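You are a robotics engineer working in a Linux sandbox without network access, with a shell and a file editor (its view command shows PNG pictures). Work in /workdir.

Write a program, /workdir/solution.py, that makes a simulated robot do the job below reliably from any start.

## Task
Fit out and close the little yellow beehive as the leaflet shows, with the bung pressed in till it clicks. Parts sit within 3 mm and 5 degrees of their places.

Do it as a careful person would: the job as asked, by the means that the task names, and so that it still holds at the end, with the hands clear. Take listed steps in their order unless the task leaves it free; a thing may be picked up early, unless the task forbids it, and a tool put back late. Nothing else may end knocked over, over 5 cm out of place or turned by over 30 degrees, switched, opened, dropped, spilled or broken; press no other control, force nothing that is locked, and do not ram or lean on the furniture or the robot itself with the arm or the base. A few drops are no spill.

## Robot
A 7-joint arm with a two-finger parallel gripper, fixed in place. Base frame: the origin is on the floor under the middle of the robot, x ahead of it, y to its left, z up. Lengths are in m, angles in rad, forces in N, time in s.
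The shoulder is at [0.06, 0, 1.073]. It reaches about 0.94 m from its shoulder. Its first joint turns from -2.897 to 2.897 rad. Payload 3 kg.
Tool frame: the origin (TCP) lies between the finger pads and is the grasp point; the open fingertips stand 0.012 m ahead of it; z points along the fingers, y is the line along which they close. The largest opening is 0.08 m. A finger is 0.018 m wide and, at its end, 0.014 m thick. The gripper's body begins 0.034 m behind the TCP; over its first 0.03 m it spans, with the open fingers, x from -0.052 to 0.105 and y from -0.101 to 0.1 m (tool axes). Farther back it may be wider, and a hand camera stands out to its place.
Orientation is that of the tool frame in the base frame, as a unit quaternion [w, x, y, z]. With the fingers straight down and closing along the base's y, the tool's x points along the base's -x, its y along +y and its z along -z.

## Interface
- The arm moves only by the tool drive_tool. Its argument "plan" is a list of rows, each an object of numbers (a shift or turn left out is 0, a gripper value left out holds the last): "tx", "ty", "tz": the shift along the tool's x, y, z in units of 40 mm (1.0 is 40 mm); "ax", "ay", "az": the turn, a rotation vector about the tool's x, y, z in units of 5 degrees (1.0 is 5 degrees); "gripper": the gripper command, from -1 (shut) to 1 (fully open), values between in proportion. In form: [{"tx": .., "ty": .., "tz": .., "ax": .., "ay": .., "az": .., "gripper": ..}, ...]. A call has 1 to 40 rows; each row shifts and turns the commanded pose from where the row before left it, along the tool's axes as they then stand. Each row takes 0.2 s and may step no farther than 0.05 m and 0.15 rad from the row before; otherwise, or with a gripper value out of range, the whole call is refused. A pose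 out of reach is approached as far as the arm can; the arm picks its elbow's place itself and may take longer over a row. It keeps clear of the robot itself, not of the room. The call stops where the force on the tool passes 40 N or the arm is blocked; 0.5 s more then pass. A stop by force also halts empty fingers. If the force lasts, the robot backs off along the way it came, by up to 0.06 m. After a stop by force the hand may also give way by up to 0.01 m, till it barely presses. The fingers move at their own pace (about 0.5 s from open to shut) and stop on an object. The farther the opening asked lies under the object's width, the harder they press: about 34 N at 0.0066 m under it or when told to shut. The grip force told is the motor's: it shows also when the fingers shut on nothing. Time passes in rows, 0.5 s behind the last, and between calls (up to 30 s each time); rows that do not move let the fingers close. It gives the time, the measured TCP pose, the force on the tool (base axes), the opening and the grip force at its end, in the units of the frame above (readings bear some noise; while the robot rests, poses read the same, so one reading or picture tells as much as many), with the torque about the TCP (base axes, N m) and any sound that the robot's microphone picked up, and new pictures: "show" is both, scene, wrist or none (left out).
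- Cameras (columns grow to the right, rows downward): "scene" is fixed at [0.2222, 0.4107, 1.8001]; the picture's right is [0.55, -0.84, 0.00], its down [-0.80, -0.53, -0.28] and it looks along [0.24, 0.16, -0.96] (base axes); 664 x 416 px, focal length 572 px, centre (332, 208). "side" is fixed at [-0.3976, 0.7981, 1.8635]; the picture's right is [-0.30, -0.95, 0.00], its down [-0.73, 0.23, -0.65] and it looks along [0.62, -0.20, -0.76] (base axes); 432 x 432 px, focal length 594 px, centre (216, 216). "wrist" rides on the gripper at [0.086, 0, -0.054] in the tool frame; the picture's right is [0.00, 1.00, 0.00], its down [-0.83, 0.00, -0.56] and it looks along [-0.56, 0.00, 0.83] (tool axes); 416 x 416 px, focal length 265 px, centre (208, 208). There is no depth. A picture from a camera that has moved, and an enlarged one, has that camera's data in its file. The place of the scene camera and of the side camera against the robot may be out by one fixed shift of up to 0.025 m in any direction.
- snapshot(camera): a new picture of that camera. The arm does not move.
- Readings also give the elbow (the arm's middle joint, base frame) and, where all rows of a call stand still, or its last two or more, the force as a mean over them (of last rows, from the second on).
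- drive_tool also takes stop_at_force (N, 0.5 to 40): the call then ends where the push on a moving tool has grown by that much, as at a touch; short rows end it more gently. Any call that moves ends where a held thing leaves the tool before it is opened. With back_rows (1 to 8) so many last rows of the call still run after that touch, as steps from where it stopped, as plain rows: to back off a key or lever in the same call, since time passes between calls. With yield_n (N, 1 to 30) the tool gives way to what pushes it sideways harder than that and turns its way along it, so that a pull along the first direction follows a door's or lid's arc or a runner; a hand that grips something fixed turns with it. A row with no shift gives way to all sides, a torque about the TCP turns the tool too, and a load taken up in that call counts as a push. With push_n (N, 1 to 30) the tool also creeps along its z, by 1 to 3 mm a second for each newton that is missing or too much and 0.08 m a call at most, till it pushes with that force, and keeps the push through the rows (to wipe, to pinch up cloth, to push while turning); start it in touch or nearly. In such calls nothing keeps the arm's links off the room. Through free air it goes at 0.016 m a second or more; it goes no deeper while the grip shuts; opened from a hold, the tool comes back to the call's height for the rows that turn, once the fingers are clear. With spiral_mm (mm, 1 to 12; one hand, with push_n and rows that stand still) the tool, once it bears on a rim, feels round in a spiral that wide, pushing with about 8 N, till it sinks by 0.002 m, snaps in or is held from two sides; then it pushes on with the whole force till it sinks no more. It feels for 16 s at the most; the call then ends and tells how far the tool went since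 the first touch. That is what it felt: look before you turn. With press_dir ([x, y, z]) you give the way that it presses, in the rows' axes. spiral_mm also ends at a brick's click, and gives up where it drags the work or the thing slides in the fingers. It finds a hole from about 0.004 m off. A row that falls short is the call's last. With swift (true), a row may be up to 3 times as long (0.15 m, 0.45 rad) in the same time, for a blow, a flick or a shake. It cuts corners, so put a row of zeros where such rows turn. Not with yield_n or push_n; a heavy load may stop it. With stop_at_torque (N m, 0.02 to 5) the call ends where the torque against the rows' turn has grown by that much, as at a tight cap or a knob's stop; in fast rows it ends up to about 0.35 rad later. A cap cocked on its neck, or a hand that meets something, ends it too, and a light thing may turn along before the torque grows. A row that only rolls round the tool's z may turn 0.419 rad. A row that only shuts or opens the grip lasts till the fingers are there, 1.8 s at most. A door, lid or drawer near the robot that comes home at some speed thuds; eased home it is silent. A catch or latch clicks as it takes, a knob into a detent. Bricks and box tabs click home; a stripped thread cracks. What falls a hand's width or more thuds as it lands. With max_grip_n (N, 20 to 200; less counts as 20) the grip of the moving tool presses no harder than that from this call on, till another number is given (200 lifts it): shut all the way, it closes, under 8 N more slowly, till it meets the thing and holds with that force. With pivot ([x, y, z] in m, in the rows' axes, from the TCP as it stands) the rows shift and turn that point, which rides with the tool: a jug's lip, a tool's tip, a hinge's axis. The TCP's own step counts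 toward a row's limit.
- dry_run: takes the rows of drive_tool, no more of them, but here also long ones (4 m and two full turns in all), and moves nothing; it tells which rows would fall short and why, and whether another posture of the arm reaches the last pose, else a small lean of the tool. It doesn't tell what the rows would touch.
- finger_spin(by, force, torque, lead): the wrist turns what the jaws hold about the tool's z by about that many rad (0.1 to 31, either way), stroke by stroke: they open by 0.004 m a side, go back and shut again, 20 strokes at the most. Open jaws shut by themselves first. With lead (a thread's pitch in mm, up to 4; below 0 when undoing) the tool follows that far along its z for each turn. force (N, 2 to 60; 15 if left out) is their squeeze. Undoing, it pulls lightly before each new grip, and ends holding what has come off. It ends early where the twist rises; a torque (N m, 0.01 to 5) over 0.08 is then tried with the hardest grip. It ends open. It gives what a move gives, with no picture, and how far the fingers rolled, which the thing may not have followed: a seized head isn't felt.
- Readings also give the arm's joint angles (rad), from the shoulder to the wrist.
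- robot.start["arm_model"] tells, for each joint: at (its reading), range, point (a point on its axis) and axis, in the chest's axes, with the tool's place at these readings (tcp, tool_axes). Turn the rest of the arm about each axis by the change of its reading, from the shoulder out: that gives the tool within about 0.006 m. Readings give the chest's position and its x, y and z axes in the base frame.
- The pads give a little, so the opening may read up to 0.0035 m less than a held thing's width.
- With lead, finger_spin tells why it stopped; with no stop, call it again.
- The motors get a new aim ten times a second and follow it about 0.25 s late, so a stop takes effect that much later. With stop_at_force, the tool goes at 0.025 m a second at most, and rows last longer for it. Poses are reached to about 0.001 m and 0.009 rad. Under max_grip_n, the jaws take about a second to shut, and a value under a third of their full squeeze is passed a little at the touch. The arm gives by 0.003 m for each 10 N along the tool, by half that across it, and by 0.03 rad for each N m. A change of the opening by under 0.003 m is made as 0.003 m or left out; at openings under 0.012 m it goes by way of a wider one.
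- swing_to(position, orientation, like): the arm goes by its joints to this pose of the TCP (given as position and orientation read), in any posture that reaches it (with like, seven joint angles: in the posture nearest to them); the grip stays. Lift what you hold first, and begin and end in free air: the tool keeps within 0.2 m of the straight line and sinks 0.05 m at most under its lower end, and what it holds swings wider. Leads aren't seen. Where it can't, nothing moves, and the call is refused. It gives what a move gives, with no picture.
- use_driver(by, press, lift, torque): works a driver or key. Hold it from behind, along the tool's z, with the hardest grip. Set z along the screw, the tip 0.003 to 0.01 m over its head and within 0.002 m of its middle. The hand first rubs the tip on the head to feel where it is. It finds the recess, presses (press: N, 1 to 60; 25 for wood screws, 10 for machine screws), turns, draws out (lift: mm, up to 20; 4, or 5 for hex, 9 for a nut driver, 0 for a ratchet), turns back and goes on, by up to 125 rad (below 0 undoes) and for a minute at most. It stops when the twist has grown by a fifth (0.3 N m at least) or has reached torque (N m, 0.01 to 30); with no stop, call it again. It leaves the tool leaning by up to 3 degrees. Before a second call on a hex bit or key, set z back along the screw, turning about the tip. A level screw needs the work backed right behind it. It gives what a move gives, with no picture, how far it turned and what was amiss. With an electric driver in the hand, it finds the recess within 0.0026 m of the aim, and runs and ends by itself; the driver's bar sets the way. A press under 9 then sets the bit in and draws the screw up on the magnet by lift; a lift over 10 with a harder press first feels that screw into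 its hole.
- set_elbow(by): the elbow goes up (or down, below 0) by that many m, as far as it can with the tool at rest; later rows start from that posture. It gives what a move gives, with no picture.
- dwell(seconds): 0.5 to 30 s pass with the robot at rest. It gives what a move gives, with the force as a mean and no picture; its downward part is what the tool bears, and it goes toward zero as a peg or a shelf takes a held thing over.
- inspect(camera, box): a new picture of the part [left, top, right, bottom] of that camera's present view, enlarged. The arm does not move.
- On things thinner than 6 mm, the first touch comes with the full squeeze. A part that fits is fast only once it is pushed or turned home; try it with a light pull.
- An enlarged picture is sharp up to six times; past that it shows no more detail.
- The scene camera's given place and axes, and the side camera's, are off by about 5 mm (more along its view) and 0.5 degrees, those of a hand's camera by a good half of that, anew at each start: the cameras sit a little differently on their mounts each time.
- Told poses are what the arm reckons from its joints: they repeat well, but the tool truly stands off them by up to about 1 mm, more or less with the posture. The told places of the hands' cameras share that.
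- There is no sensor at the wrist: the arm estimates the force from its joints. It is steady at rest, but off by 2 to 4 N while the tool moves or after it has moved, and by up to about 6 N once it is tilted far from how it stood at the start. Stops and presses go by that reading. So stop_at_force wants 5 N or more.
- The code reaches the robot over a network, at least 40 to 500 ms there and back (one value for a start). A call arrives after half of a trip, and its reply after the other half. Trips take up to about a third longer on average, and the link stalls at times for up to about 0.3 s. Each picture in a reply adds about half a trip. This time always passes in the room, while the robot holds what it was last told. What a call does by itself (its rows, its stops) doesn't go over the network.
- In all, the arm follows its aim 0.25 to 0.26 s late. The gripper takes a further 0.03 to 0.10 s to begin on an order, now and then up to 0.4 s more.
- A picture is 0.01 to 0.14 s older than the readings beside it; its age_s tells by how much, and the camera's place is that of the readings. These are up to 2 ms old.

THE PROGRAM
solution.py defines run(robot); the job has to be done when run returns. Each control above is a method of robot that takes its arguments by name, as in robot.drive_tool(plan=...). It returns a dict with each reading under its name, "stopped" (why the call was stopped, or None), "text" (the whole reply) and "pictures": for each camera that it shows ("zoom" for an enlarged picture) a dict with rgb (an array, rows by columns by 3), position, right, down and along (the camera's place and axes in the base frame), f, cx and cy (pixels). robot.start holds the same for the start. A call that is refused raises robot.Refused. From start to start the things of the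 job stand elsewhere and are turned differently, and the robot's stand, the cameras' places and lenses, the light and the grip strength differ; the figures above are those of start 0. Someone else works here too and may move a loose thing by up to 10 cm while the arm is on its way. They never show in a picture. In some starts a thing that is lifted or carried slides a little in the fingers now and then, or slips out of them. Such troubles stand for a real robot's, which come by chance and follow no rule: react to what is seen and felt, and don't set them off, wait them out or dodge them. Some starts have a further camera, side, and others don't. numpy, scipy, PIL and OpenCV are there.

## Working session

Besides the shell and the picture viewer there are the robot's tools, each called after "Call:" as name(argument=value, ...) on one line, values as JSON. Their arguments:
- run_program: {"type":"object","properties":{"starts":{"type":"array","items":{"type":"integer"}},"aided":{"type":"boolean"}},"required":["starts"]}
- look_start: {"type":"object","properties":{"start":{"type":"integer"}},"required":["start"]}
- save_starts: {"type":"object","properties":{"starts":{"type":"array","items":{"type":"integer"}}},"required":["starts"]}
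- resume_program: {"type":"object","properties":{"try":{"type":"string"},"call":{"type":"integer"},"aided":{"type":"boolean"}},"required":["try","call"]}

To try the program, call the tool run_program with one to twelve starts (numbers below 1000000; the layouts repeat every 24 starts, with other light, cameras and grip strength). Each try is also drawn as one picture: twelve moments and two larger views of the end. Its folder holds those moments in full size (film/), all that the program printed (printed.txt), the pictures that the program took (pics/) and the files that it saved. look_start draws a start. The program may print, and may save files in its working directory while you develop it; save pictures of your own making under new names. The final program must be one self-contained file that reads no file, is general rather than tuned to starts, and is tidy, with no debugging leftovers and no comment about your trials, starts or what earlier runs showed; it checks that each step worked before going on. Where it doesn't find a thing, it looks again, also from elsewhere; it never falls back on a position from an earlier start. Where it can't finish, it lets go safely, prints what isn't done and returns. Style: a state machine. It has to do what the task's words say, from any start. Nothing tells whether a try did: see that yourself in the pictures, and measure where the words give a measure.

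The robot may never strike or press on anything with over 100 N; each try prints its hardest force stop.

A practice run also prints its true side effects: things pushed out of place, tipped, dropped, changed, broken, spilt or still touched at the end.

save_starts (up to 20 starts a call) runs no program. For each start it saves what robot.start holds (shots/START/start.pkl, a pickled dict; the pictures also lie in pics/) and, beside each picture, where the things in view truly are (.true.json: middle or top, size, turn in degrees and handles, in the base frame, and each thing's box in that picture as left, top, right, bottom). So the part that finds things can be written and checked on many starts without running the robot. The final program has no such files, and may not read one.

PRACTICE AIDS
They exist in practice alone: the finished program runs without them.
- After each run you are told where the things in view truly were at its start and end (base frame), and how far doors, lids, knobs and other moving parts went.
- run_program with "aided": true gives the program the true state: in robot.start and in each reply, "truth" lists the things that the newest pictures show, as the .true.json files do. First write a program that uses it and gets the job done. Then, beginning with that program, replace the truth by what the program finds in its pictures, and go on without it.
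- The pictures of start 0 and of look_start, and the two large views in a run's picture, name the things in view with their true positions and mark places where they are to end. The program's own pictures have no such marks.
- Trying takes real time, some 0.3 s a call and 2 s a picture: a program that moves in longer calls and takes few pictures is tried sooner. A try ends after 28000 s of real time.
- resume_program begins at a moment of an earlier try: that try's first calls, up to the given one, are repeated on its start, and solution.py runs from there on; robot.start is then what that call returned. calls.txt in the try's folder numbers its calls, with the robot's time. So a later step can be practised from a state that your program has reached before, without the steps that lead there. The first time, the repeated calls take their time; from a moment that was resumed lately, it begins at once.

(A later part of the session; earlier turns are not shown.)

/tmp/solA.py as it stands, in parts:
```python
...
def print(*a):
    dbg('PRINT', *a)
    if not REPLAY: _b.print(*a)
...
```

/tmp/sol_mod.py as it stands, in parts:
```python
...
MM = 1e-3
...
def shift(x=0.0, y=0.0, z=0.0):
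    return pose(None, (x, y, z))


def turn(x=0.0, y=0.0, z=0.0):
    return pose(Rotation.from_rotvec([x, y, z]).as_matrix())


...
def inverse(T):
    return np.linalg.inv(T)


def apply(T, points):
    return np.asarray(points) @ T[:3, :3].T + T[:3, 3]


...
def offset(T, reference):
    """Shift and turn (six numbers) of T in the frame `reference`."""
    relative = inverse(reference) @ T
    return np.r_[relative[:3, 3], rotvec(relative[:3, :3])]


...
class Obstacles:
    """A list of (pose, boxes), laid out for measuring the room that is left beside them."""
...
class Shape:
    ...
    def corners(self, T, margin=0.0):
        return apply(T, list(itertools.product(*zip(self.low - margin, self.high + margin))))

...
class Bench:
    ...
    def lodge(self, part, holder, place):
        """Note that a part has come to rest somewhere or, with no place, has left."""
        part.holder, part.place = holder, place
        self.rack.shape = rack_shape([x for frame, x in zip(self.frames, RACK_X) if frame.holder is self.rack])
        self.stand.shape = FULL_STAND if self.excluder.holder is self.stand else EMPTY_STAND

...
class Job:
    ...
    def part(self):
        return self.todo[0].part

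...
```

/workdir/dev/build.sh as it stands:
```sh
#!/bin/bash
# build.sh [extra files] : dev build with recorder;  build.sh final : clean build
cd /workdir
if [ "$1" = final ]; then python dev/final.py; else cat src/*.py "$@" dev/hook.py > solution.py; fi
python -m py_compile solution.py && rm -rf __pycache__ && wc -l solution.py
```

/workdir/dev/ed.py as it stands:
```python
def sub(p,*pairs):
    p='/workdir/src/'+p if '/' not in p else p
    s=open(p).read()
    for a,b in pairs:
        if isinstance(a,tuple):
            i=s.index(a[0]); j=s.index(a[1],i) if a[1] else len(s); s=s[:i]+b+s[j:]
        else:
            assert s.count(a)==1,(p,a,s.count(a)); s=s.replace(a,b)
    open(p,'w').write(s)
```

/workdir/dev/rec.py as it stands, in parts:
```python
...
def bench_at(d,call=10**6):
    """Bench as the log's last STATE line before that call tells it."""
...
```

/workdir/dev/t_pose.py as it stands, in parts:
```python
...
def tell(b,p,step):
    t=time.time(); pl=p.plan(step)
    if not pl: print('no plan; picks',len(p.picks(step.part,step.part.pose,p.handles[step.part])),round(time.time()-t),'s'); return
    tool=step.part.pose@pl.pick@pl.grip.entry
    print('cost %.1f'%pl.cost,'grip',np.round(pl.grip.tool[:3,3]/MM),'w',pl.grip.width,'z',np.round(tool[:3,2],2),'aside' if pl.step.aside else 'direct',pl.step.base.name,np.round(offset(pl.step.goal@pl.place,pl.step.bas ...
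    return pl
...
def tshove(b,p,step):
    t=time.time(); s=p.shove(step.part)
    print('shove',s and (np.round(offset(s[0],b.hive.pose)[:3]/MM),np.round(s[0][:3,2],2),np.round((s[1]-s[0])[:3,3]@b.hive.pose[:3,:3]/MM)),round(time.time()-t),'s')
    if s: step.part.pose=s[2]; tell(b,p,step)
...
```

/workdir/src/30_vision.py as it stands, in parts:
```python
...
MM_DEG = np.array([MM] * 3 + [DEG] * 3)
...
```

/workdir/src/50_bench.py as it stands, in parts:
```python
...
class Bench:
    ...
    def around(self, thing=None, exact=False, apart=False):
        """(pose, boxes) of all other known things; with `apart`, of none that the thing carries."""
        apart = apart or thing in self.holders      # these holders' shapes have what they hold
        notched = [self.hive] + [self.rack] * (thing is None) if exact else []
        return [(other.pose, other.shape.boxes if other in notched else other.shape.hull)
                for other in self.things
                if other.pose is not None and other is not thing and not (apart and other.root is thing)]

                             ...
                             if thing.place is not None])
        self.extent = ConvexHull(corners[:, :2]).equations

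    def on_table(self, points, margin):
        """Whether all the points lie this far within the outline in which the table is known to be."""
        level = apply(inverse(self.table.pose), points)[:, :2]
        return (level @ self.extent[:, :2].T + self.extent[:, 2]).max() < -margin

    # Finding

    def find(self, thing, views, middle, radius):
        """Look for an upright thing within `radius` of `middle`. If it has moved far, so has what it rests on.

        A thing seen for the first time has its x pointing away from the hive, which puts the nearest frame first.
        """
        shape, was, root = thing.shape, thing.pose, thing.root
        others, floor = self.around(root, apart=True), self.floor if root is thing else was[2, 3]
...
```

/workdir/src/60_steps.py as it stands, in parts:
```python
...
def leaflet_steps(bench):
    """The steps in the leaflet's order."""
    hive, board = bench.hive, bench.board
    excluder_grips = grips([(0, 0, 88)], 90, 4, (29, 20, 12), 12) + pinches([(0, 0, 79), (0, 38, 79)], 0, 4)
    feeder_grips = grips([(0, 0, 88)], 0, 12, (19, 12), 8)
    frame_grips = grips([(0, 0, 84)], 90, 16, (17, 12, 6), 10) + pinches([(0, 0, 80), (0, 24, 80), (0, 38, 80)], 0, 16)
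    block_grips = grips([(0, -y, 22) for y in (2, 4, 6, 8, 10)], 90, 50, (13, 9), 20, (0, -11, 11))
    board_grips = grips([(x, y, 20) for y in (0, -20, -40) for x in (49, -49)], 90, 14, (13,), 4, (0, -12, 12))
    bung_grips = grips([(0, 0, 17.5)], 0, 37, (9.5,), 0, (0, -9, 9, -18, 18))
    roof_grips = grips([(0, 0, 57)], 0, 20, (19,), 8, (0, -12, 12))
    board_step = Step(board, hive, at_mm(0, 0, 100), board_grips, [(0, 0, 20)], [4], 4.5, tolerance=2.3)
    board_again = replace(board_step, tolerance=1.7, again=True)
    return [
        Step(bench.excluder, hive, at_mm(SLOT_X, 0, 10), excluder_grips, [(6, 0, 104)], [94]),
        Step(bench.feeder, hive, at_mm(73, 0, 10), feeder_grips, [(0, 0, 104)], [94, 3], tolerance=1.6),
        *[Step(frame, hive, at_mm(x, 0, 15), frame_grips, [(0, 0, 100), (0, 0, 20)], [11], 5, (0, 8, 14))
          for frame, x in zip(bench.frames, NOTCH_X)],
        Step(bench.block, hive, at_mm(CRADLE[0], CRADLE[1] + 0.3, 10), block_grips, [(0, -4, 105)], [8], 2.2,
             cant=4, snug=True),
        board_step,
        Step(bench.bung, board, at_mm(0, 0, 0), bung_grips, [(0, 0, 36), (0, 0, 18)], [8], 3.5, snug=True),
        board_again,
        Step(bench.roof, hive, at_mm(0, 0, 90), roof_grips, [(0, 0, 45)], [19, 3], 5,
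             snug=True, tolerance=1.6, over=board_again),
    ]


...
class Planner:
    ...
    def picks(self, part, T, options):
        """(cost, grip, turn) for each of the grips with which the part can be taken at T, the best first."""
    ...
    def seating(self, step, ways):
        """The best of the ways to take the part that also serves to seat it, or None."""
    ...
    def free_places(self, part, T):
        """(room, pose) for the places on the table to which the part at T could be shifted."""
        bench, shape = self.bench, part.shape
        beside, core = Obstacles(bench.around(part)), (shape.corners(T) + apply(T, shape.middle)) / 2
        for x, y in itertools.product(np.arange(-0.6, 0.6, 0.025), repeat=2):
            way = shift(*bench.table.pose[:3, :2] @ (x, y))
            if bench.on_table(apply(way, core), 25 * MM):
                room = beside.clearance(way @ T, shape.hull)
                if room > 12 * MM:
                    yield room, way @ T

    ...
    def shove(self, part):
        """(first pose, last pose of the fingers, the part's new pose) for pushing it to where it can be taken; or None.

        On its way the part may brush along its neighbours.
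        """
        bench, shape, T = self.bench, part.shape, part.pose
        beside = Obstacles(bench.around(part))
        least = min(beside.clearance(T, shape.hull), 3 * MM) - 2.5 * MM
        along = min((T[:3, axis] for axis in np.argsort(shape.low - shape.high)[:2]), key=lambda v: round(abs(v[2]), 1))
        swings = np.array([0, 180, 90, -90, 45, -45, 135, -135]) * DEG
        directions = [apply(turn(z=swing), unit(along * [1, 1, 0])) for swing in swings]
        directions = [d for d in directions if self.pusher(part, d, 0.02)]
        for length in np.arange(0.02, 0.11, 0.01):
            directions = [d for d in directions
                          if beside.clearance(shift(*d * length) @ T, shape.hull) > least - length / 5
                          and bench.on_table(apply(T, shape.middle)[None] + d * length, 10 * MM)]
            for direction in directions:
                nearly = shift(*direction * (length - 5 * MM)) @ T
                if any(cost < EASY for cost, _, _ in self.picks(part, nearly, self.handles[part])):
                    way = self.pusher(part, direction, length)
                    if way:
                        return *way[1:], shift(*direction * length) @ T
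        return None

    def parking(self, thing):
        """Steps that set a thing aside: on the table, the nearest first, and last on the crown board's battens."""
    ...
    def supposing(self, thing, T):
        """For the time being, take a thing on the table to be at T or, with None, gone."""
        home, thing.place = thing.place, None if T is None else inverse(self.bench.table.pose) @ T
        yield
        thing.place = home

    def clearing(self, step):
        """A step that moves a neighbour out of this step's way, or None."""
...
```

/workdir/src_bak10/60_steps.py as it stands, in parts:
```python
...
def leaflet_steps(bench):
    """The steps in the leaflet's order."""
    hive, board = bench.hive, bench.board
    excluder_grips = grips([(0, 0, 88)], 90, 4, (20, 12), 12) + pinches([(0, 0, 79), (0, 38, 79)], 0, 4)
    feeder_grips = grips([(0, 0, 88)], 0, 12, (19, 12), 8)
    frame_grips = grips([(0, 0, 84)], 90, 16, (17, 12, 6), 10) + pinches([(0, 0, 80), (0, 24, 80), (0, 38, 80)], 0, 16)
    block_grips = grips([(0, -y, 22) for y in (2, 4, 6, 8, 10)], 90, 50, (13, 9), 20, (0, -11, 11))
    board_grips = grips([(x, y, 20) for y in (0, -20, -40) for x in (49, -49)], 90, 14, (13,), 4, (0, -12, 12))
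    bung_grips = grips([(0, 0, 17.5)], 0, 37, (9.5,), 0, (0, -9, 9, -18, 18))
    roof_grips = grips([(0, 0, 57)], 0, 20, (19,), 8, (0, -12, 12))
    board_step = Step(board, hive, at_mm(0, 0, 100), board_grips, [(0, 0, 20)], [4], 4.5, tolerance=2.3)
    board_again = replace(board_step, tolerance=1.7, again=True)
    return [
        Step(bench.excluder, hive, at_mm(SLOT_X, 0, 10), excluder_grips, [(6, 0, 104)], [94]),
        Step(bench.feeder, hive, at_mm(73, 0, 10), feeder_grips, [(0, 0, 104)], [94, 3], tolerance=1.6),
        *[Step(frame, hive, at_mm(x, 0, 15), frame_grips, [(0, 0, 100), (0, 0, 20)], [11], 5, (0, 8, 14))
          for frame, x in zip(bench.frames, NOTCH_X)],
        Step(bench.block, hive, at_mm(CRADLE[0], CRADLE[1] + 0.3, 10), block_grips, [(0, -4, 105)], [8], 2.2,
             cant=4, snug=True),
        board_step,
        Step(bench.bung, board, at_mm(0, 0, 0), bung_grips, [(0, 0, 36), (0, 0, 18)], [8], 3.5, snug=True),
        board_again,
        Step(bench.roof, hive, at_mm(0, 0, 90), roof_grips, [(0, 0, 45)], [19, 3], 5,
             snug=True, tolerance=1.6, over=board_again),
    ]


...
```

View /tmp/a.png

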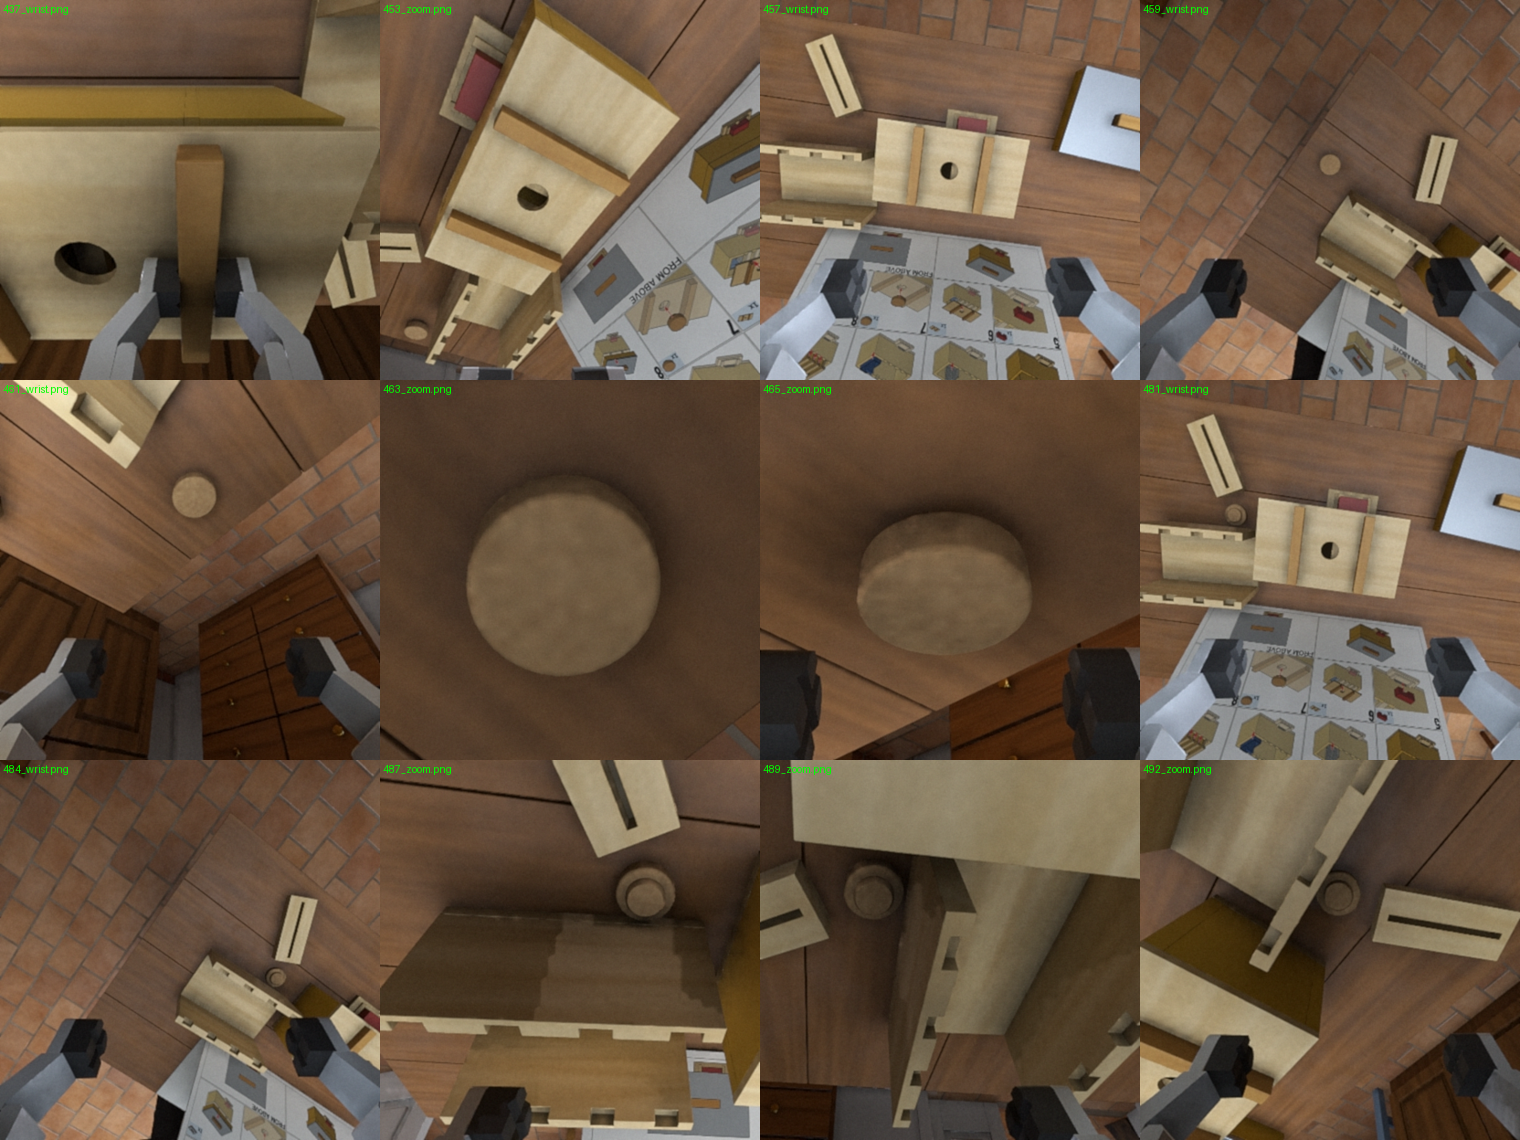

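```bash
cd /workdir/dev; cat t_pose.py; grep -n "== GLANCE" ../runs/063_start148/log.txt | tail -5
```

```text
# t_pose.py RUN CALL : plan for the part in the last FOUND pose before that call
from rec import *
import sys,time
def found(run,call):
    b=bench_at(run,call); txt=Rec(run).txt
    m=[x for x in re.finditer(r'\[(\d+)\] FOUND! \S+ \S+ \[([^\]]*)\]',txt) if int(x[1])<=call][-1]
    name=[x for x in re.finditer(r'\[(\d+)\] == RECOVER (.*)',txt) if int(x[1])<=call][-1][2]
    T=nudged(b.hive.pose,b.hive.pose,np.array(m[2].split(),float)*MM_DEG)
    steps=leaflet_steps(b); step=[s for s in steps if s.part.name==name][0]
    T=nearest_turn(step.part.shape.alike(T),b.hive.pose)
    b.lodge(step.part,b.table,inverse(b.table.pose)@T)
    return b,Planner(b,steps),step
def tell(b,p,step):
    t=time.time(); pl=p.plan(step)
    if not pl: print('no plan; picks',len(p.picks(step.part,step.part.pose,p.handles[step.part])),round(time.time()-t),'s'); return
    tool=step.part.pose@pl.pick@pl.grip.entry
    print('cost %.1f'%pl.cost,'grip',np.round(pl.grip.tool[:3,3]/MM),'w',pl.grip.width,'z',np.round(tool[:3,2],2),'aside' if pl.step.aside else 'direct',pl.step.base.name,np.round(offset(pl.step.goal@pl.place,pl.step.base.pose)/MM_DEG),'z',np.round((pl.step.goal@pl.place@pl.grip.tool)[:3,2],2),round(time.time()-t),'s')
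    return pl
if __name__=='__main__':
    for a in sys.argv[1:]:
        run,call=a.split(':'); tell(*found(run,int(call)))
def tshove(b,p,step):
    t=time.time(); s=p.shove(step.part)
    print('shove',s and (np.round(offset(s[0],b.hive.pose)[:3]/MM),np.round(s[0][:3,2],2),np.round((s[1]-s[0])[:3,3]@b.hive.pose[:3,:3]/MM)),round(time.time()-t),'s')
    if s: step.part.pose=s[2]; tell(b,p,step)
def chain(run,k,most=6):
    b,p,step=found(run,int(k)); print('==',run,k,step.part.name,'lean',round(lean_of(step.part.pose)/DEG))
    for _ in range(most):
        pl=tell(b,p,step)
        if pl and pl.step is step: return
        if pl:
            if pl.step.base is not b.table: return
            b.lodge(step.part,pl.step.base,pl.step.seat); continue
        t=time.time(); s=p.shove(step.part)
        if s: print('shove',np.round((s[1]-s[0])[:3,3]@b.hive.pose[:3,:3]/MM),round(time.time()-t),'s'); step.part.pose=s[2]; continue
        c=p.clearing(step)
        if not c: print('STUCK',round(time.time()-t),'s'); return
        print('clear',c.part.name,np.round(offset(c.goal,c.part.pose)/MM_DEG),round(time.time()-t),'s'); b.lodge(c.part,c.base,c.seat)
211:[293] == GLANCE entrance block
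265:[384] == GLANCE crown board
289:[420] == GLANCE bung
321:[470] == GLANCE crown board
327:[478] == GLANCE roof
```

```bash
cd /workdir/dev; cat > /tmp/x.py <<'E'
from t_pose import *
b=bench_at('063_start148',430); steps=leaflet_steps(b); step=[s for s in steps if s.part is b.bung][0]; p=Planner(b,steps)
T=shift(0.323,0.641,b.floor+0.0175)@turn(x=np.pi)
b.lodge(b.bung,b.table,inverse(b.table.pose)@T)
for t in b.things: print(t.name,t.holder.name,np.round(offset(t.pose,b.hive.pose)/MM_DEG))
print('shoulder',apply(inverse(b.hive.pose),b.arm.reach.shoulder))
tell(b,p,step); tshove(b,p,step)
for th in (b.rack,b.stand):
    with p.supposing(th,None): print(th.name); tell(b,p,step)
    ways=p.picks(th,th.pose,p.handles[th]); print(len(ways),ways[0][0] if ways else None)
    P=p.parking(th); print(len(P),[tuple(np.round(offset(s.goal,th.pose)[:2]/MM).astype(int).tolist()) for s in P[:8]])
t=time.time(); print(p.clearing(step),time.time()-t)
E
PYTHONPATH=.:$PYTHONPATH python /tmp/x.py
```

```text
Still running in the background as job /tmp/bash_jobs.1000/261af24c9a6e (pid 11780).
```

```bash
cat /tmp/bash_jobs.1000/261af24c9a6e/std*
```

```text
hive body table [-0.  0.  0.  0.  0.  0.]
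leaflet table [ -0. 145.  -0. -27.  -0.   0.]
queen excluder hive body [46. -0. 10.  0. -0. -0.]
comb frame 1 hive body [-80.  -1.  15.   0.  -0.   0.]
comb frame 2 hive body [-45.   0.  15.   0.  -0.   0.]
comb frame 3 hive body [-11.   0.  15.   0.  -0.   0.]
comb frame 4 hive body [22. -0. 15.  0. -0. -0.]
frame holder table [219.  57.  -0.  -0.  -0.   3.]
roof table [-311. -110.   -1.   -0.   -0.  175.]
crown board hive body [  0.  -0. 100.  -0.  -0.   0.]
excluder holder table [ 211. -117.   -0.    0.   -0.   26.]
feeder hive body [74. -0. 10.  0. -0. -0.]
entrance block hive body [-30. -73.  10.  -0.   0.  -0.]
bung table [175. -26.  17. -69. 166.   0.]
shoulder [-0.0909  0.6133  0.3336]
no plan; picks 0 1 s
shove None 3 s
frame holder
cost 10.9 grip [ 0. -3.  1.] w 0.037 z [-0.   -0.41 -0.91] aside table [-382.   73.   22.  -48.  115.  -89.] z [-0.    0.78 -0.63] 23 s
18 0.4051388874261231
3 [(-474, 25), (-499, 26), (-524, 27)]
excluder holder
no plan; picks 0 1 s
13 0.41662616581826206
15 [(22, -11), (-45, 22), (45, -22), (56, 0), (67, -33), (78, -11), (101, -22), (134, -11)]
None 815.6155459880829
```

```bash
cd /workdir/dev; python - <<'E'
from ed import sub
sub('60_steps.py',('''        beside, core = Obstacles(bench.around(part)), (shape.corners(T) + apply(T, shape.middle)) / 2
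''','''        beside = Obstacles(bench.around(part))
'''),('bench.on_table(apply(way, core), 25 * MM)','bench.on_table(apply(way @ T, shape.middle), 35 * MM)'),
('bench.on_table(apply(T, shape.middle)[None] + d * length, 10 * MM)','bench.on_table(apply(T, shape.middle) + d * length, 10 * MM)'))
sub('50_bench.py',(('    def on_table(','    # Finding'),'''    def on_table(self, point, margin):
        """Whether the point lies this far within the outline in which the table is known to be."""
        return (self.extent @ [*apply(inverse(self.table.pose), point)[:2], 1]).max() < -margin

'''))
E
grep -n on_table ../src/*; cat > /tmp/x.py <<'E'
from t_pose import *
b=bench_at('063_start148',430); steps=leaflet_steps(b); step=[s for s in steps if s.part is b.bung][0]; p=Planner(b,steps)
T=shift(0.323,0.641,b.floor+0.0175)@turn(x=np.pi)
b.lodge(b.bung,b.table,inverse(b.table.pose)@T)
th=b.rack
P=p.parking(th); print(len(P),[tuple(np.round(offset(s.goal,th.pose)[:2]/MM).astype(int).tolist()) for s in P[:18]],flush=True)
t=time.time(); c=p.clearing(step); print(time.time()-t)
print('clear',c.part.name,np.round(offset(c.goal,c.part.pose)/MM_DEG),flush=True); b.lodge(c.part,c.base,c.seat)
for _ in range(5):
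    pl=tell(b,p,step)
    if not pl or pl.step is step: break
    b.lodge(step.part,pl.step.base,pl.step.seat)
E
PYTHONPATH=.:$PYTHONPATH timeout 500 python -u /tmp/x.py
```

```text
../src/35_lost.py:116:        spots = np.array([spot for spot in sky[::4, ::4].reshape(-1, 3) if bench.on_table(spot[None], -0.1)])
../src/50_bench.py:79:    def on_table(self, point, margin):
../src/60_steps.py:207:            if bench.on_table(apply(way @ T, shape.middle), 35 * MM):
../src/60_steps.py:330:                          and bench.on_table(apply(T, shape.middle) + d * length, 10 * MM)]
12 [(74, -29), (99, -30), (97, -55), (121, -81), (120, -106), (-449, 24), (-474, 25), (-499, 26), (-524, 27), (-549, 29), (-574, 30), (-599, 31)]
```

```bash
cd /workdir/dev; sed -i 's/bench.on_table(spot\[None\], -0.1)/bench.on_table(spot, -0.1)/' ../src/35_lost.py; cat > /tmp/x.py <<'E'
from t_pose import *
b=bench_at('063_start148',430); steps=leaflet_steps(b); step=[s for s in steps if s.part is b.bung][0]; p=Planner(b,steps)
T=shift(0.323,0.641,b.floor+0.0175)@turn(x=np.pi)
b.lodge(b.bung,b.table,inverse(b.table.pose)@T)
th=b.rack; ways=p.picks(th,th.pose,p.handles[th])
for s in [None]+p.parking(th):
    with p.supposing(th,s and s.goal):
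        w=p.picks(b.bung,T,p.handles[b.bung]); 
        info=(len(w),[ (round(c,1),np.round((inverse(b.hive.pose)@T@sp@g.tool)[:3,2],1).tolist()) for c,g,sp in w[:60:6]])
    m=s and p.seating(s,ways)
    print(s and np.round(offset(s.goal,th.pose)[:2]/MM),m and round(m.cost,1),*info)
with p.supposing(th,None): tell(b,p,step)
E
PYTHONPATH=.:$PYTHONPATH timeout 500 python -u /tmp/x.py | sed 's/np.float64//g'
```

```text
None None 6 [((7.4), [-0.1, 0.1, -1.0])]
[ 74. -29.] 0.4 0 []
[ 99. -30.] 0.4 0 []
[ 97. -55.] 0.6 0 []
[121. -81.] 3.4 0 []
[ 120. -106.] 6.8 0 []
[-449.   24.] 0.4 6 [((7.4), [-0.1, 0.1, -1.0])]
[-474.   25.] 0.4 6 [((7.4), [-0.1, 0.1, -1.0])]
[-499.   26.] 0.4 6 [((7.4), [-0.1, 0.1, -1.0])]
[-524.   27.] 0.4 6 [((7.4), [-0.1, 0.1, -1.0])]
[-549.   29.] 0.4 6 [((7.4), [-0.1, 0.1, -1.0])]
[-574.   30.] 0.4 6 [((7.4), [-0.1, 0.1, -1.0])]
[-599.   31.] 0.4 6 [((7.4), [-0.1, 0.1, -1.0])]
cost 10.9 grip [ 0. -3.  1.] w 0.037 z [-0.   -0.41 -0.91] aside table [-382.   73.   22.  -48.  115.  -89.] z [-0.    0.78 -0.63] 18 s
```

```bash
cd /workdir; cp src_bak10/35_lost.py src_bak10/50_bench.py src/; cp src_bak10/60_steps.py src/; cd dev; python - <<'E'
from ed import sub
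sub('60_steps.py',('90, 4, (20, 12), 12)','90, 4, (29, 20, 12), 12)'))
E
cd ..; diff -r src src_bak10; dev/build.sh
```

```text
diff -r src/30_vision.py src_bak10/30_vision.py
224d223
<     The thin excluder may hang askew from there.
227,230c226,228
<     depth = np.clip((shape.corners(T)[:, 2].max() - lowest(tool, fingers(0))) / MM, 10, 30)
<     middle, slide = nudged(T, axes, [0, 0, (depth / 2 - 2) * MM, 0, 0, 0]), depth / 2 + 4
<     askew = [(2, 0, slide, 4, 2, 0)] if shape is EXCLUDER else []
<     for ranges in (None, (2, 0, slide, 0, 0, 0), (9, 0, slide, 0, 12, 0), *askew):
---
>     depth = np.clip((shape.corners(T)[:, 2].max() - lowest(tool, fingers(0))) / MM, 10, 22)
>     middle = nudged(T, axes, [0, 0, (depth / 2 - 2) * MM, 0, 0, 0])
>     for ranges in (None, (2, 0, depth / 2 + 4, 0, 0, 0), (9, 0, depth / 2 + 4, 0, 12, 0)):
302,303d299
<     blueness = np.array([view.image[..., 2] / (view.image[..., 0] + 10) for view in views])
<     whiteness = np.float32(np.interp(blueness / np.percentile(blueness, 90), (0.65, 0.85), (0, 1)))
307c303,304
<         for view, tone in zip(views, whiteness):
---
>         for view in views:
>             tone = view.image @ np.float32([-0.6, 0, 1])
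311c308
<             score = score + (shown * (sample(tone, inner) - sample(tone, outer))).sum(1)
---
>             score = score + (shown * np.clip((sample(tone, inner) - sample(tone, outer)) / 25, -1, 1)).sum(1)
diff -r src/60_steps.py src_bak10/60_steps.py
86c86
<     excluder_grips = grips([(0, 0, 88)], 90, 4, (29, 20, 12), 12) + pinches([(0, 0, 79), (0, 38, 79)], 0, 4)
---
>     excluder_grips = grips([(0, 0, 88)], 90, 4, (20, 12), 12) + pinches([(0, 0, 79), (0, 38, 79)], 0, 4)
2467 solution.py
```

Call:
run_program(starts=[145,155,156,157,158,159,160,161])

```text
start 145: the program ran to its end; ended at 769 s after 279 calls; force stops 0; side effects: none; picture: runs/064_start145/film.png
truly, at the start (base frame, m): comb frame middle [0.344, 0.506, 0.797], turned 136.0 degrees; comb frame middle [0.31, 0.539, 0.797], turned 136.0 degrees; comb frame middle [0.276, 0.571, 0.797], turned 136.0 degrees; comb frame middle [0.242, 0.604, 0.797], turned 136.0 degrees; queen excluder middle [0.463, 0.627, 0.789], turned 132.0 degrees; bee feeder middle [0.389, 0.668, 0.784], turned 127.0 degrees; entrance block middle [0.106, 0.577, 0.751], turned 10.0 degrees; crown board middle [0.64, 0.195, 0.75], turned 135.0 degrees; hive roof middle [0.792, 0.261, 0.768], turned 131.0 degrees; feed hole bung middle [0.271, 0.721, 0.749], turned 46.0 degrees; frame holder middle [0.293, 0.555, 0.79], turned 136.0 degrees; beehive leaflet middle [0.33, 0.259, 0.873], turned 135.0 degrees; mating hive body middle [0.511, 0.441, 0.79], turned 135.0 degrees; excluder holder middle [0.462, 0.629, 0.751], turned 132.0 degrees
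truly, at the end (base frame, m): comb frame middle [0.716, 0.162, 0.818], turned 44.0 degrees; comb frame middle [0.656, 0.18, 0.818], turned 136.0 degrees; comb frame middle [0.624, 0.211, 0.817], turned 136.0 degrees; comb frame middle [0.59, 0.243, 0.817], turned 136.0 degrees; queen excluder middle [0.466, 0.46, 0.794], turned 135.0 degrees; bee feeder middle [0.447, 0.48, 0.794], turned 135.0 degrees; entrance block middle [0.106, 0.577, 0.751], turned 10.0 degrees; crown board middle [0.64, 0.195, 0.75], turned 135.0 degrees; hive roof middle [0.792, 0.261, 0.768], turned 131.0 degrees; feed hole bung middle [0.271, 0.721, 0.749], turned 46.0 degrees; beehive leaflet middle [0.33, 0.259, 0.873], turned 135.0 degrees; frame holder middle [0.641, 0.195, 0.81], turned 136.0 degrees; mating hive body middle [0.511, 0.441, 0.79], turned 135.0 degrees
Not done: comb frame 1, frame holder, comb frame 2, comb frame 3, comb frame 4, entrance block, crown board, bung, roof

start 155: the program ran to its end; ended at 874 s after 477 calls; force stops 0; side effects: none; picture: runs/064_start155/film.png
truly, at the start (base frame, m): comb frame middle [0.645, 0.497, 0.797], turned -50.0 degrees; comb frame middle [0.674, 0.461, 0.797], turned -50.0 degrees; comb frame middle [0.704, 0.425, 0.797], turned -50.0 degrees; comb frame middle [0.734, 0.389, 0.797], turned -50.0 degrees; queen excluder middle [0.52, 0.356, 0.789], turned -28.0 degrees; bee feeder middle [0.588, 0.29, 0.784], turned 152.0 degrees; entrance block middle [0.692, 0.265, 0.751], turned 70.0 degrees; crown board middle [0.331, 0.801, 0.75], turned -46.0 degrees; hive roof middle [0.218, 0.693, 0.768], turned -45.0 degrees; feed hole bung middle [0.791, 0.342, 0.749], turned 57.0 degrees
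truly, at the end (base frame, m): comb frame middle [0.435, 0.62, 0.797], turned -45.0 degrees; comb frame middle [0.459, 0.595, 0.797], turned -45.0 degrees; comb frame middle [0.483, 0.571, 0.797], turned -45.0 degrees; comb frame middle [0.507, 0.547, 0.797], turned -45.0 degrees; queen excluder middle [0.525, 0.53, 0.794], turned -45.0 degrees; bee feeder middle [0.543, 0.512, 0.794], turned 135.0 degrees; entrance block middle [0.419, 0.532, 0.761], turned -45.0 degrees; crown board middle [0.492, 0.562, 0.85], turned -46.0 degrees; hive roof middle [0.492, 0.563, 0.858], turned -45.0 degrees; feed hole bung middle [0.492, 0.562, 0.849], turned 56.0 degrees; mating hive body middle [0.479, 0.55, 0.79], turned -45.0 degrees; excluder holder middle [0.521, 0.356, 0.751], turned -28.0 degrees; frame holder middle [0.69, 0.443, 0.79], turned -50.0 degrees; beehive leaflet middle [0.66, 0.731, 0.873], turned -45.0 degrees

start 156: the program ran to its end; ended at 843 s after 485 calls; force stops 0; side effects: none; picture: runs/064_start156/film.png
truly, at the start (base frame, m): comb frame middle [0.67, 0.48, 0.797], turned -50.0 degrees; comb frame middle [0.701, 0.445, 0.797], turned -50.0 degrees; comb frame middle [0.731, 0.409, 0.797], turned -50.0 degrees; comb frame middle [0.762, 0.373, 0.797], turned -50.0 degrees; queen excluder middle [0.544, 0.384, 0.789], turned -58.0 degrees; bee feeder middle [0.629, 0.239, 0.784], turned 93.0 degrees; entrance block middle [0.41, 0.421, 0.751], turned 106.0 degrees; crown board middle [0.363, 0.764, 0.75], turned -45.0 degrees; hive roof middle [0.204, 0.708, 0.768], turned -46.0 degrees; feed hole bung middle [0.764, 0.282, 0.749], turned 17.0 degrees; excluder holder middle [0.546, 0.382, 0.751], turned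 -58.0 degrees; mating hive body middle [0.479, 0.549, 0.79], turned -45.0 degrees
truly, at the end (base frame, m): comb frame middle [0.434, 0.619, 0.797], turned -45.0 degrees; comb frame middle [0.458, 0.595, 0.797], turned -45.0 degrees; comb frame middle [0.483, 0.57, 0.797], turned -45.0 degrees; comb frame middle [0.506, 0.546, 0.797], turned -45.0 degrees; queen excluder middle [0.523, 0.53, 0.794], turned -45.0 degrees; bee feeder middle [0.543, 0.511, 0.794], turned 135.0 degrees; entrance block middle [0.418, 0.532, 0.761], turned 135.0 degrees; crown board middle [0.491, 0.563, 0.85], turned -45.0 degrees; hive roof middle [0.492, 0.562, 0.858], turned -45.0 degrees; feed hole bung middle [0.491, 0.563, 0.849], turned 16.0 degrees; mating hive body middle [0.479, 0.55, 0.79], turned -45.0 degrees; excluder holder middle [0.545, 0.383, 0.751], turned -58.0 degrees; beehive leaflet middle [0.66, 0.731, 0.873], turned -45.0 degrees; frame holder middle [0.716, 0.427, 0.79], turned -50.0 degrees

start 157: the program ran to its end; ended at 988 s after 468 calls; force stops 0; side effects: none; picture: runs/064_start157/film.png
truly, at the start (base frame, m): comb frame middle [0.56, 0.504, 0.797], turned -50.0 degrees; comb frame middle [0.59, 0.468, 0.797], turned -50.0 degrees; comb frame middle [0.62, 0.432, 0.797], turned -50.0 degrees; comb frame middle [0.65, 0.396, 0.797], turned -50.0 degrees; queen excluder middle [0.453, 0.395, 0.789], turned -51.0 degrees; bee feeder middle [0.53, 0.31, 0.784], turned -54.0 degrees; entrance block middle [0.596, 0.247, 0.751], turned 61.0 degrees; crown board middle [0.232, 0.827, 0.75], turned -45.0 degrees; hive roof middle [0.082, 0.744, 0.768], turned 138.0 degrees; feed hole bung middle [0.706, 0.349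, 0.749], turned -173.0 degrees; excluder holder middle [0.454, 0.393, 0.751], turned -51.0 degrees; frame holder middle [0.605, 0.45, 0.79], turned -50.0 degrees
truly, at the end (base frame, m): comb frame middle [0.328, 0.654, 0.797], turned -45.0 degrees; comb frame middle [0.353, 0.631, 0.797], turned -45.0 degrees; comb frame middle [0.377, 0.606, 0.797], turned -45.0 degrees; comb frame middle [0.401, 0.582, 0.797], turned -45.0 degrees; queen excluder middle [0.418, 0.564, 0.794], turned -45.0 degrees; bee feeder middle [0.437, 0.546, 0.794], turned -45.0 degrees; entrance block middle [0.313, 0.568, 0.761], turned -45.0 degrees; crown board middle [0.385, 0.598, 0.85], turned -45.0 degrees; hive roof middle [0.385, 0.598, 0.858], turned 135.0 degrees; feed hole bung middle [0.385, 0.598, 0.849], turned -174.0 degrees; mating hive body middle [0.373, 0.585, 0.79], turned -45.0 degrees; excluder holder middle [0.454, 0.393, 0.751], turned -51.0 degrees; beehive leaflet middle [0.554, 0.766, 0.873], turned -45.0 degrees; frame holder middle [0.605, 0.45, 0.79], turned -50.0 degrees

start 158: the program ran to its end; ended at 1292 s after 611 calls; force stops 0; side effects: none; picture: runs/064_start158/film.png
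truly, at the start (base frame, m): comb frame middle [0.277, 0.566, 0.797], turned 136.0 degrees; comb frame middle [0.243, 0.599, 0.797], turned 136.0 degrees; comb frame middle [0.209, 0.631, 0.797], turned 136.0 degrees; comb frame middle [0.175, 0.664, 0.797], turned 136.0 degrees; queen excluder middle [0.363, 0.688, 0.789], turned 123.0 degrees; bee feeder middle [0.295, 0.783, 0.784], turned 6.0 degrees; entrance block middle [0.082, 0.547, 0.751], turned 168.0 degrees; crown board middle [0.552, 0.17, 0.75], turned -134.0 degrees; hive roof middle [0.705, 0.339, 0.768], turned 142.0 degrees; feed hole bung middle [0.18, 0.766, 0.749], turned -132.0 degrees; beehive leaflet middle [0.259, 0.33, 0.873], turned 135.0 degrees; frame holder middle [0.226, 0.615, 0.79], turned 136.0 degrees
truly, at the end (base frame, m): comb frame middle [0.488, 0.44, 0.797], turned 135.0 degrees; comb frame middle [0.464, 0.463, 0.797], turned 136.0 degrees; comb frame middle [0.44, 0.487, 0.797], turned 136.0 degrees; comb frame middle [0.416, 0.511, 0.797], turned 136.0 degrees; queen excluder middle [0.399, 0.528, 0.794], turned 135.0 degrees; bee feeder middle [0.38, 0.547, 0.794], turned -44.0 degrees; entrance block middle [0.504, 0.527, 0.761], turned 135.0 degrees; crown board middle [0.432, 0.496, 0.85], turned -44.0 degrees; hive roof middle [0.432, 0.496, 0.858], turned 136.0 degrees; feed hole bung middle [0.432, 0.496, 0.849], turned -131.0 degrees; mating hive body middle [0.444, 0.509, 0.79], turned 135.0 degrees; excluder holder middle [0.362, 0.689, 0.751], turned 123.0 degrees; beehive leaflet middle [0.259, 0.33, 0.873], turned 135.0 degrees; frame holder middle [0.226, 0.615, 0.79], turned 136.0 degrees

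start 159: the program ran to its end; ended at 964 s after 478 calls; force stops 0; side effects: none; picture: runs/064_start159/film.png
truly, at the start (base frame, m): comb frame middle [0.625, 0.445, 0.797], turned -44.0 degrees; comb frame middle [0.658, 0.412, 0.797], turned -44.0 degrees; comb frame middle [0.692, 0.38, 0.797], turned -44.0 degrees; comb frame middle [0.726, 0.347, 0.797], turned -44.0 degrees; queen excluder middle [0.506, 0.35, 0.789], turned -34.0 degrees; bee feeder middle [0.606, 0.265, 0.784], turned -26.0 degrees; entrance block middle [0.39, 0.392, 0.751], turned 141.0 degrees; crown board middle [0.299, 0.763, 0.75], turned -45.0 degrees; hive roof middle [0.173, 0.665, 0.768], turned -50.0 degrees; feed hole bung middle [0.789, 0.302, 0.749], turned -175.0 degrees; mating hive body middle [0.443, 0.514, 0.79], turned -45.0 degrees; excluder holder middle [0.508, 0.349, 0.751], turned -34.0 degrees
truly, at the end (base frame, m): comb frame middle [0.399, 0.584, 0.797], turned -45.0 degrees; comb frame middle [0.423, 0.56, 0.797], turned -45.0 degrees; comb frame middle [0.448, 0.536, 0.797], turned -45.0 degrees; comb frame middle [0.471, 0.511, 0.797], turned -45.0 degrees; queen excluder middle [0.489, 0.495, 0.794], turned -45.0 degrees; bee feeder middle [0.508, 0.475, 0.794], turned -45.0 degrees; entrance block middle [0.383, 0.496, 0.761], turned 135.0 degrees; crown board middle [0.457, 0.528, 0.85], turned -45.0 degrees; hive roof middle [0.457, 0.527, 0.858], turned -45.0 degrees; feed hole bung middle [0.457, 0.528, 0.849], turned -175.0 degrees; mating hive body middle [0.443, 0.514, 0.79], turned -45.0 degrees; excluder holder middle [0.507, 0.349, 0.751], turned -34.0 degrees; beehive leaflet middle [0.611, 0.71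, 0.873], turned -45.0 degrees; frame holder middle [0.675, 0.396, 0.79], turned -44.0 degrees

start 160: the program ran to its end; ended at 843 s after 483 calls; force stops 0; side effects: none; picture: runs/064_start160/film.png
truly, at the start (base frame, m): comb frame middle [0.465, 0.532, 0.797], turned -48.0 degrees; comb frame middle [0.496, 0.497, 0.797], turned -48.0 degrees; comb frame middle [0.528, 0.462, 0.797], turned -48.0 degrees; comb frame middle [0.559, 0.427, 0.797], turned -48.0 degrees; queen excluder middle [0.37, 0.393, 0.789], turned -51.0 degrees; bee feeder middle [0.468, 0.32, 0.784], turned -48.0 degrees; entrance block middle [0.575, 0.339, 0.751], turned -94.0 degrees; crown board middle [0.172, 0.811, 0.75], turned -49.0 degrees; hive roof middle [0.044, 0.715, 0.768], turned -44.0 degrees; feed hole bung middle [0.204, 0.478, 0.749], turned 110.0 degrees; excluder holder middle [0.371, 0.391, 0.751], turned -51.0 degrees; frame holder middle [0.512, 0.48, 0.79], turned -48.0 degrees
truly, at the end (base frame, m): comb frame middle [0.257, 0.655, 0.797], turned -45.0 degrees; comb frame middle [0.282, 0.632, 0.797], turned -46.0 degrees; comb frame middle [0.305, 0.607, 0.797], turned -45.0 degrees; comb frame middle [0.329, 0.583, 0.797], turned -45.0 degrees; queen excluder middle [0.346, 0.565, 0.794], turned -45.0 degrees; bee feeder middle [0.365, 0.547, 0.794], turned -45.0 degrees; entrance block middle [0.241, 0.568, 0.761], turned 135.0 degrees; crown board middle [0.314, 0.599, 0.85], turned -45.0 degrees; hive roof middle [0.314, 0.599, 0.858], turned -45.0 degrees; feed hole bung middle [0.314, 0.599, 0.849], turned 110.0 degrees; mating hive body middle [0.301, 0.586, 0.79], turned -45.0 degrees; excluder holder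 middle [0.371, 0.391, 0.751], turned -52.0 degrees; frame holder middle [0.512, 0.48, 0.79], turned -48.0 degrees; beehive leaflet middle [0.477, 0.777, 0.873], turned -46.0 degrees

start 161: the program ran to its end; ended at 1016 s after 573 calls; force stops 0; side effects: none; picture: runs/064_start161/film.png
truly, at the start (base frame, m): comb frame middle [0.558, 0.453, 0.797], turned -45.0 degrees; comb frame middle [0.592, 0.42, 0.797], turned -45.0 degrees; comb frame middle [0.625, 0.386, 0.797], turned -45.0 degrees; comb frame middle [0.658, 0.353, 0.797], turned -45.0 degrees; queen excluder middle [0.411, 0.315, 0.789], turned -49.0 degrees; bee feeder middle [0.549, 0.277, 0.784], turned 64.0 degrees; entrance block middle [0.482, 0.222, 0.751], turned -140.0 degrees; crown board middle [0.244, 0.76, 0.75], turned -45.0 degrees; hive roof middle [0.074, 0.696, 0.768], turned -52.0 degrees; feed hole bung middle [0.695, 0.464, 0.749], turned -12.0 degrees; excluder holder middle [0.412, 0.314, 0.751], turned -49.0 degrees; mating hive body middle [0.373, 0.514, 0.79], turned -45.0 degrees; frame holder middle [0.608, 0.403, 0.79], turned -45.0 degrees
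truly, at the end (base frame, m): comb frame middle [0.329, 0.584, 0.797], turned -45.0 degrees; comb frame middle [0.353, 0.56, 0.797], turned -45.0 degrees; comb frame middle [0.378, 0.535, 0.797], turned -45.0 degrees; comb frame middle [0.4, 0.511, 0.797], turned -45.0 degrees; queen excluder middle [0.417, 0.494, 0.794], turned -45.0 degrees; bee feeder middle [0.436, 0.475, 0.794], turned 135.0 degrees; entrance block middle [0.313, 0.496, 0.761], turned -45.0 degrees; crown board middle [0.386, 0.528, 0.85], turned -45.0 degrees; hive roof middle [0.386, 0.527, 0.858], turned -45.0 degrees; mating hive body middle [0.373, 0.514, 0.79], turned -45.0 degrees; excluder holder middle [0.412, 0.314, 0.751], turned -49.0 degrees; beehive leaflet middle [0.554, 0.695, 0.873], turned -45.0 degrees; frame holder middle [0.609, 0.403, 0.79], turned -45.0 degrees
```

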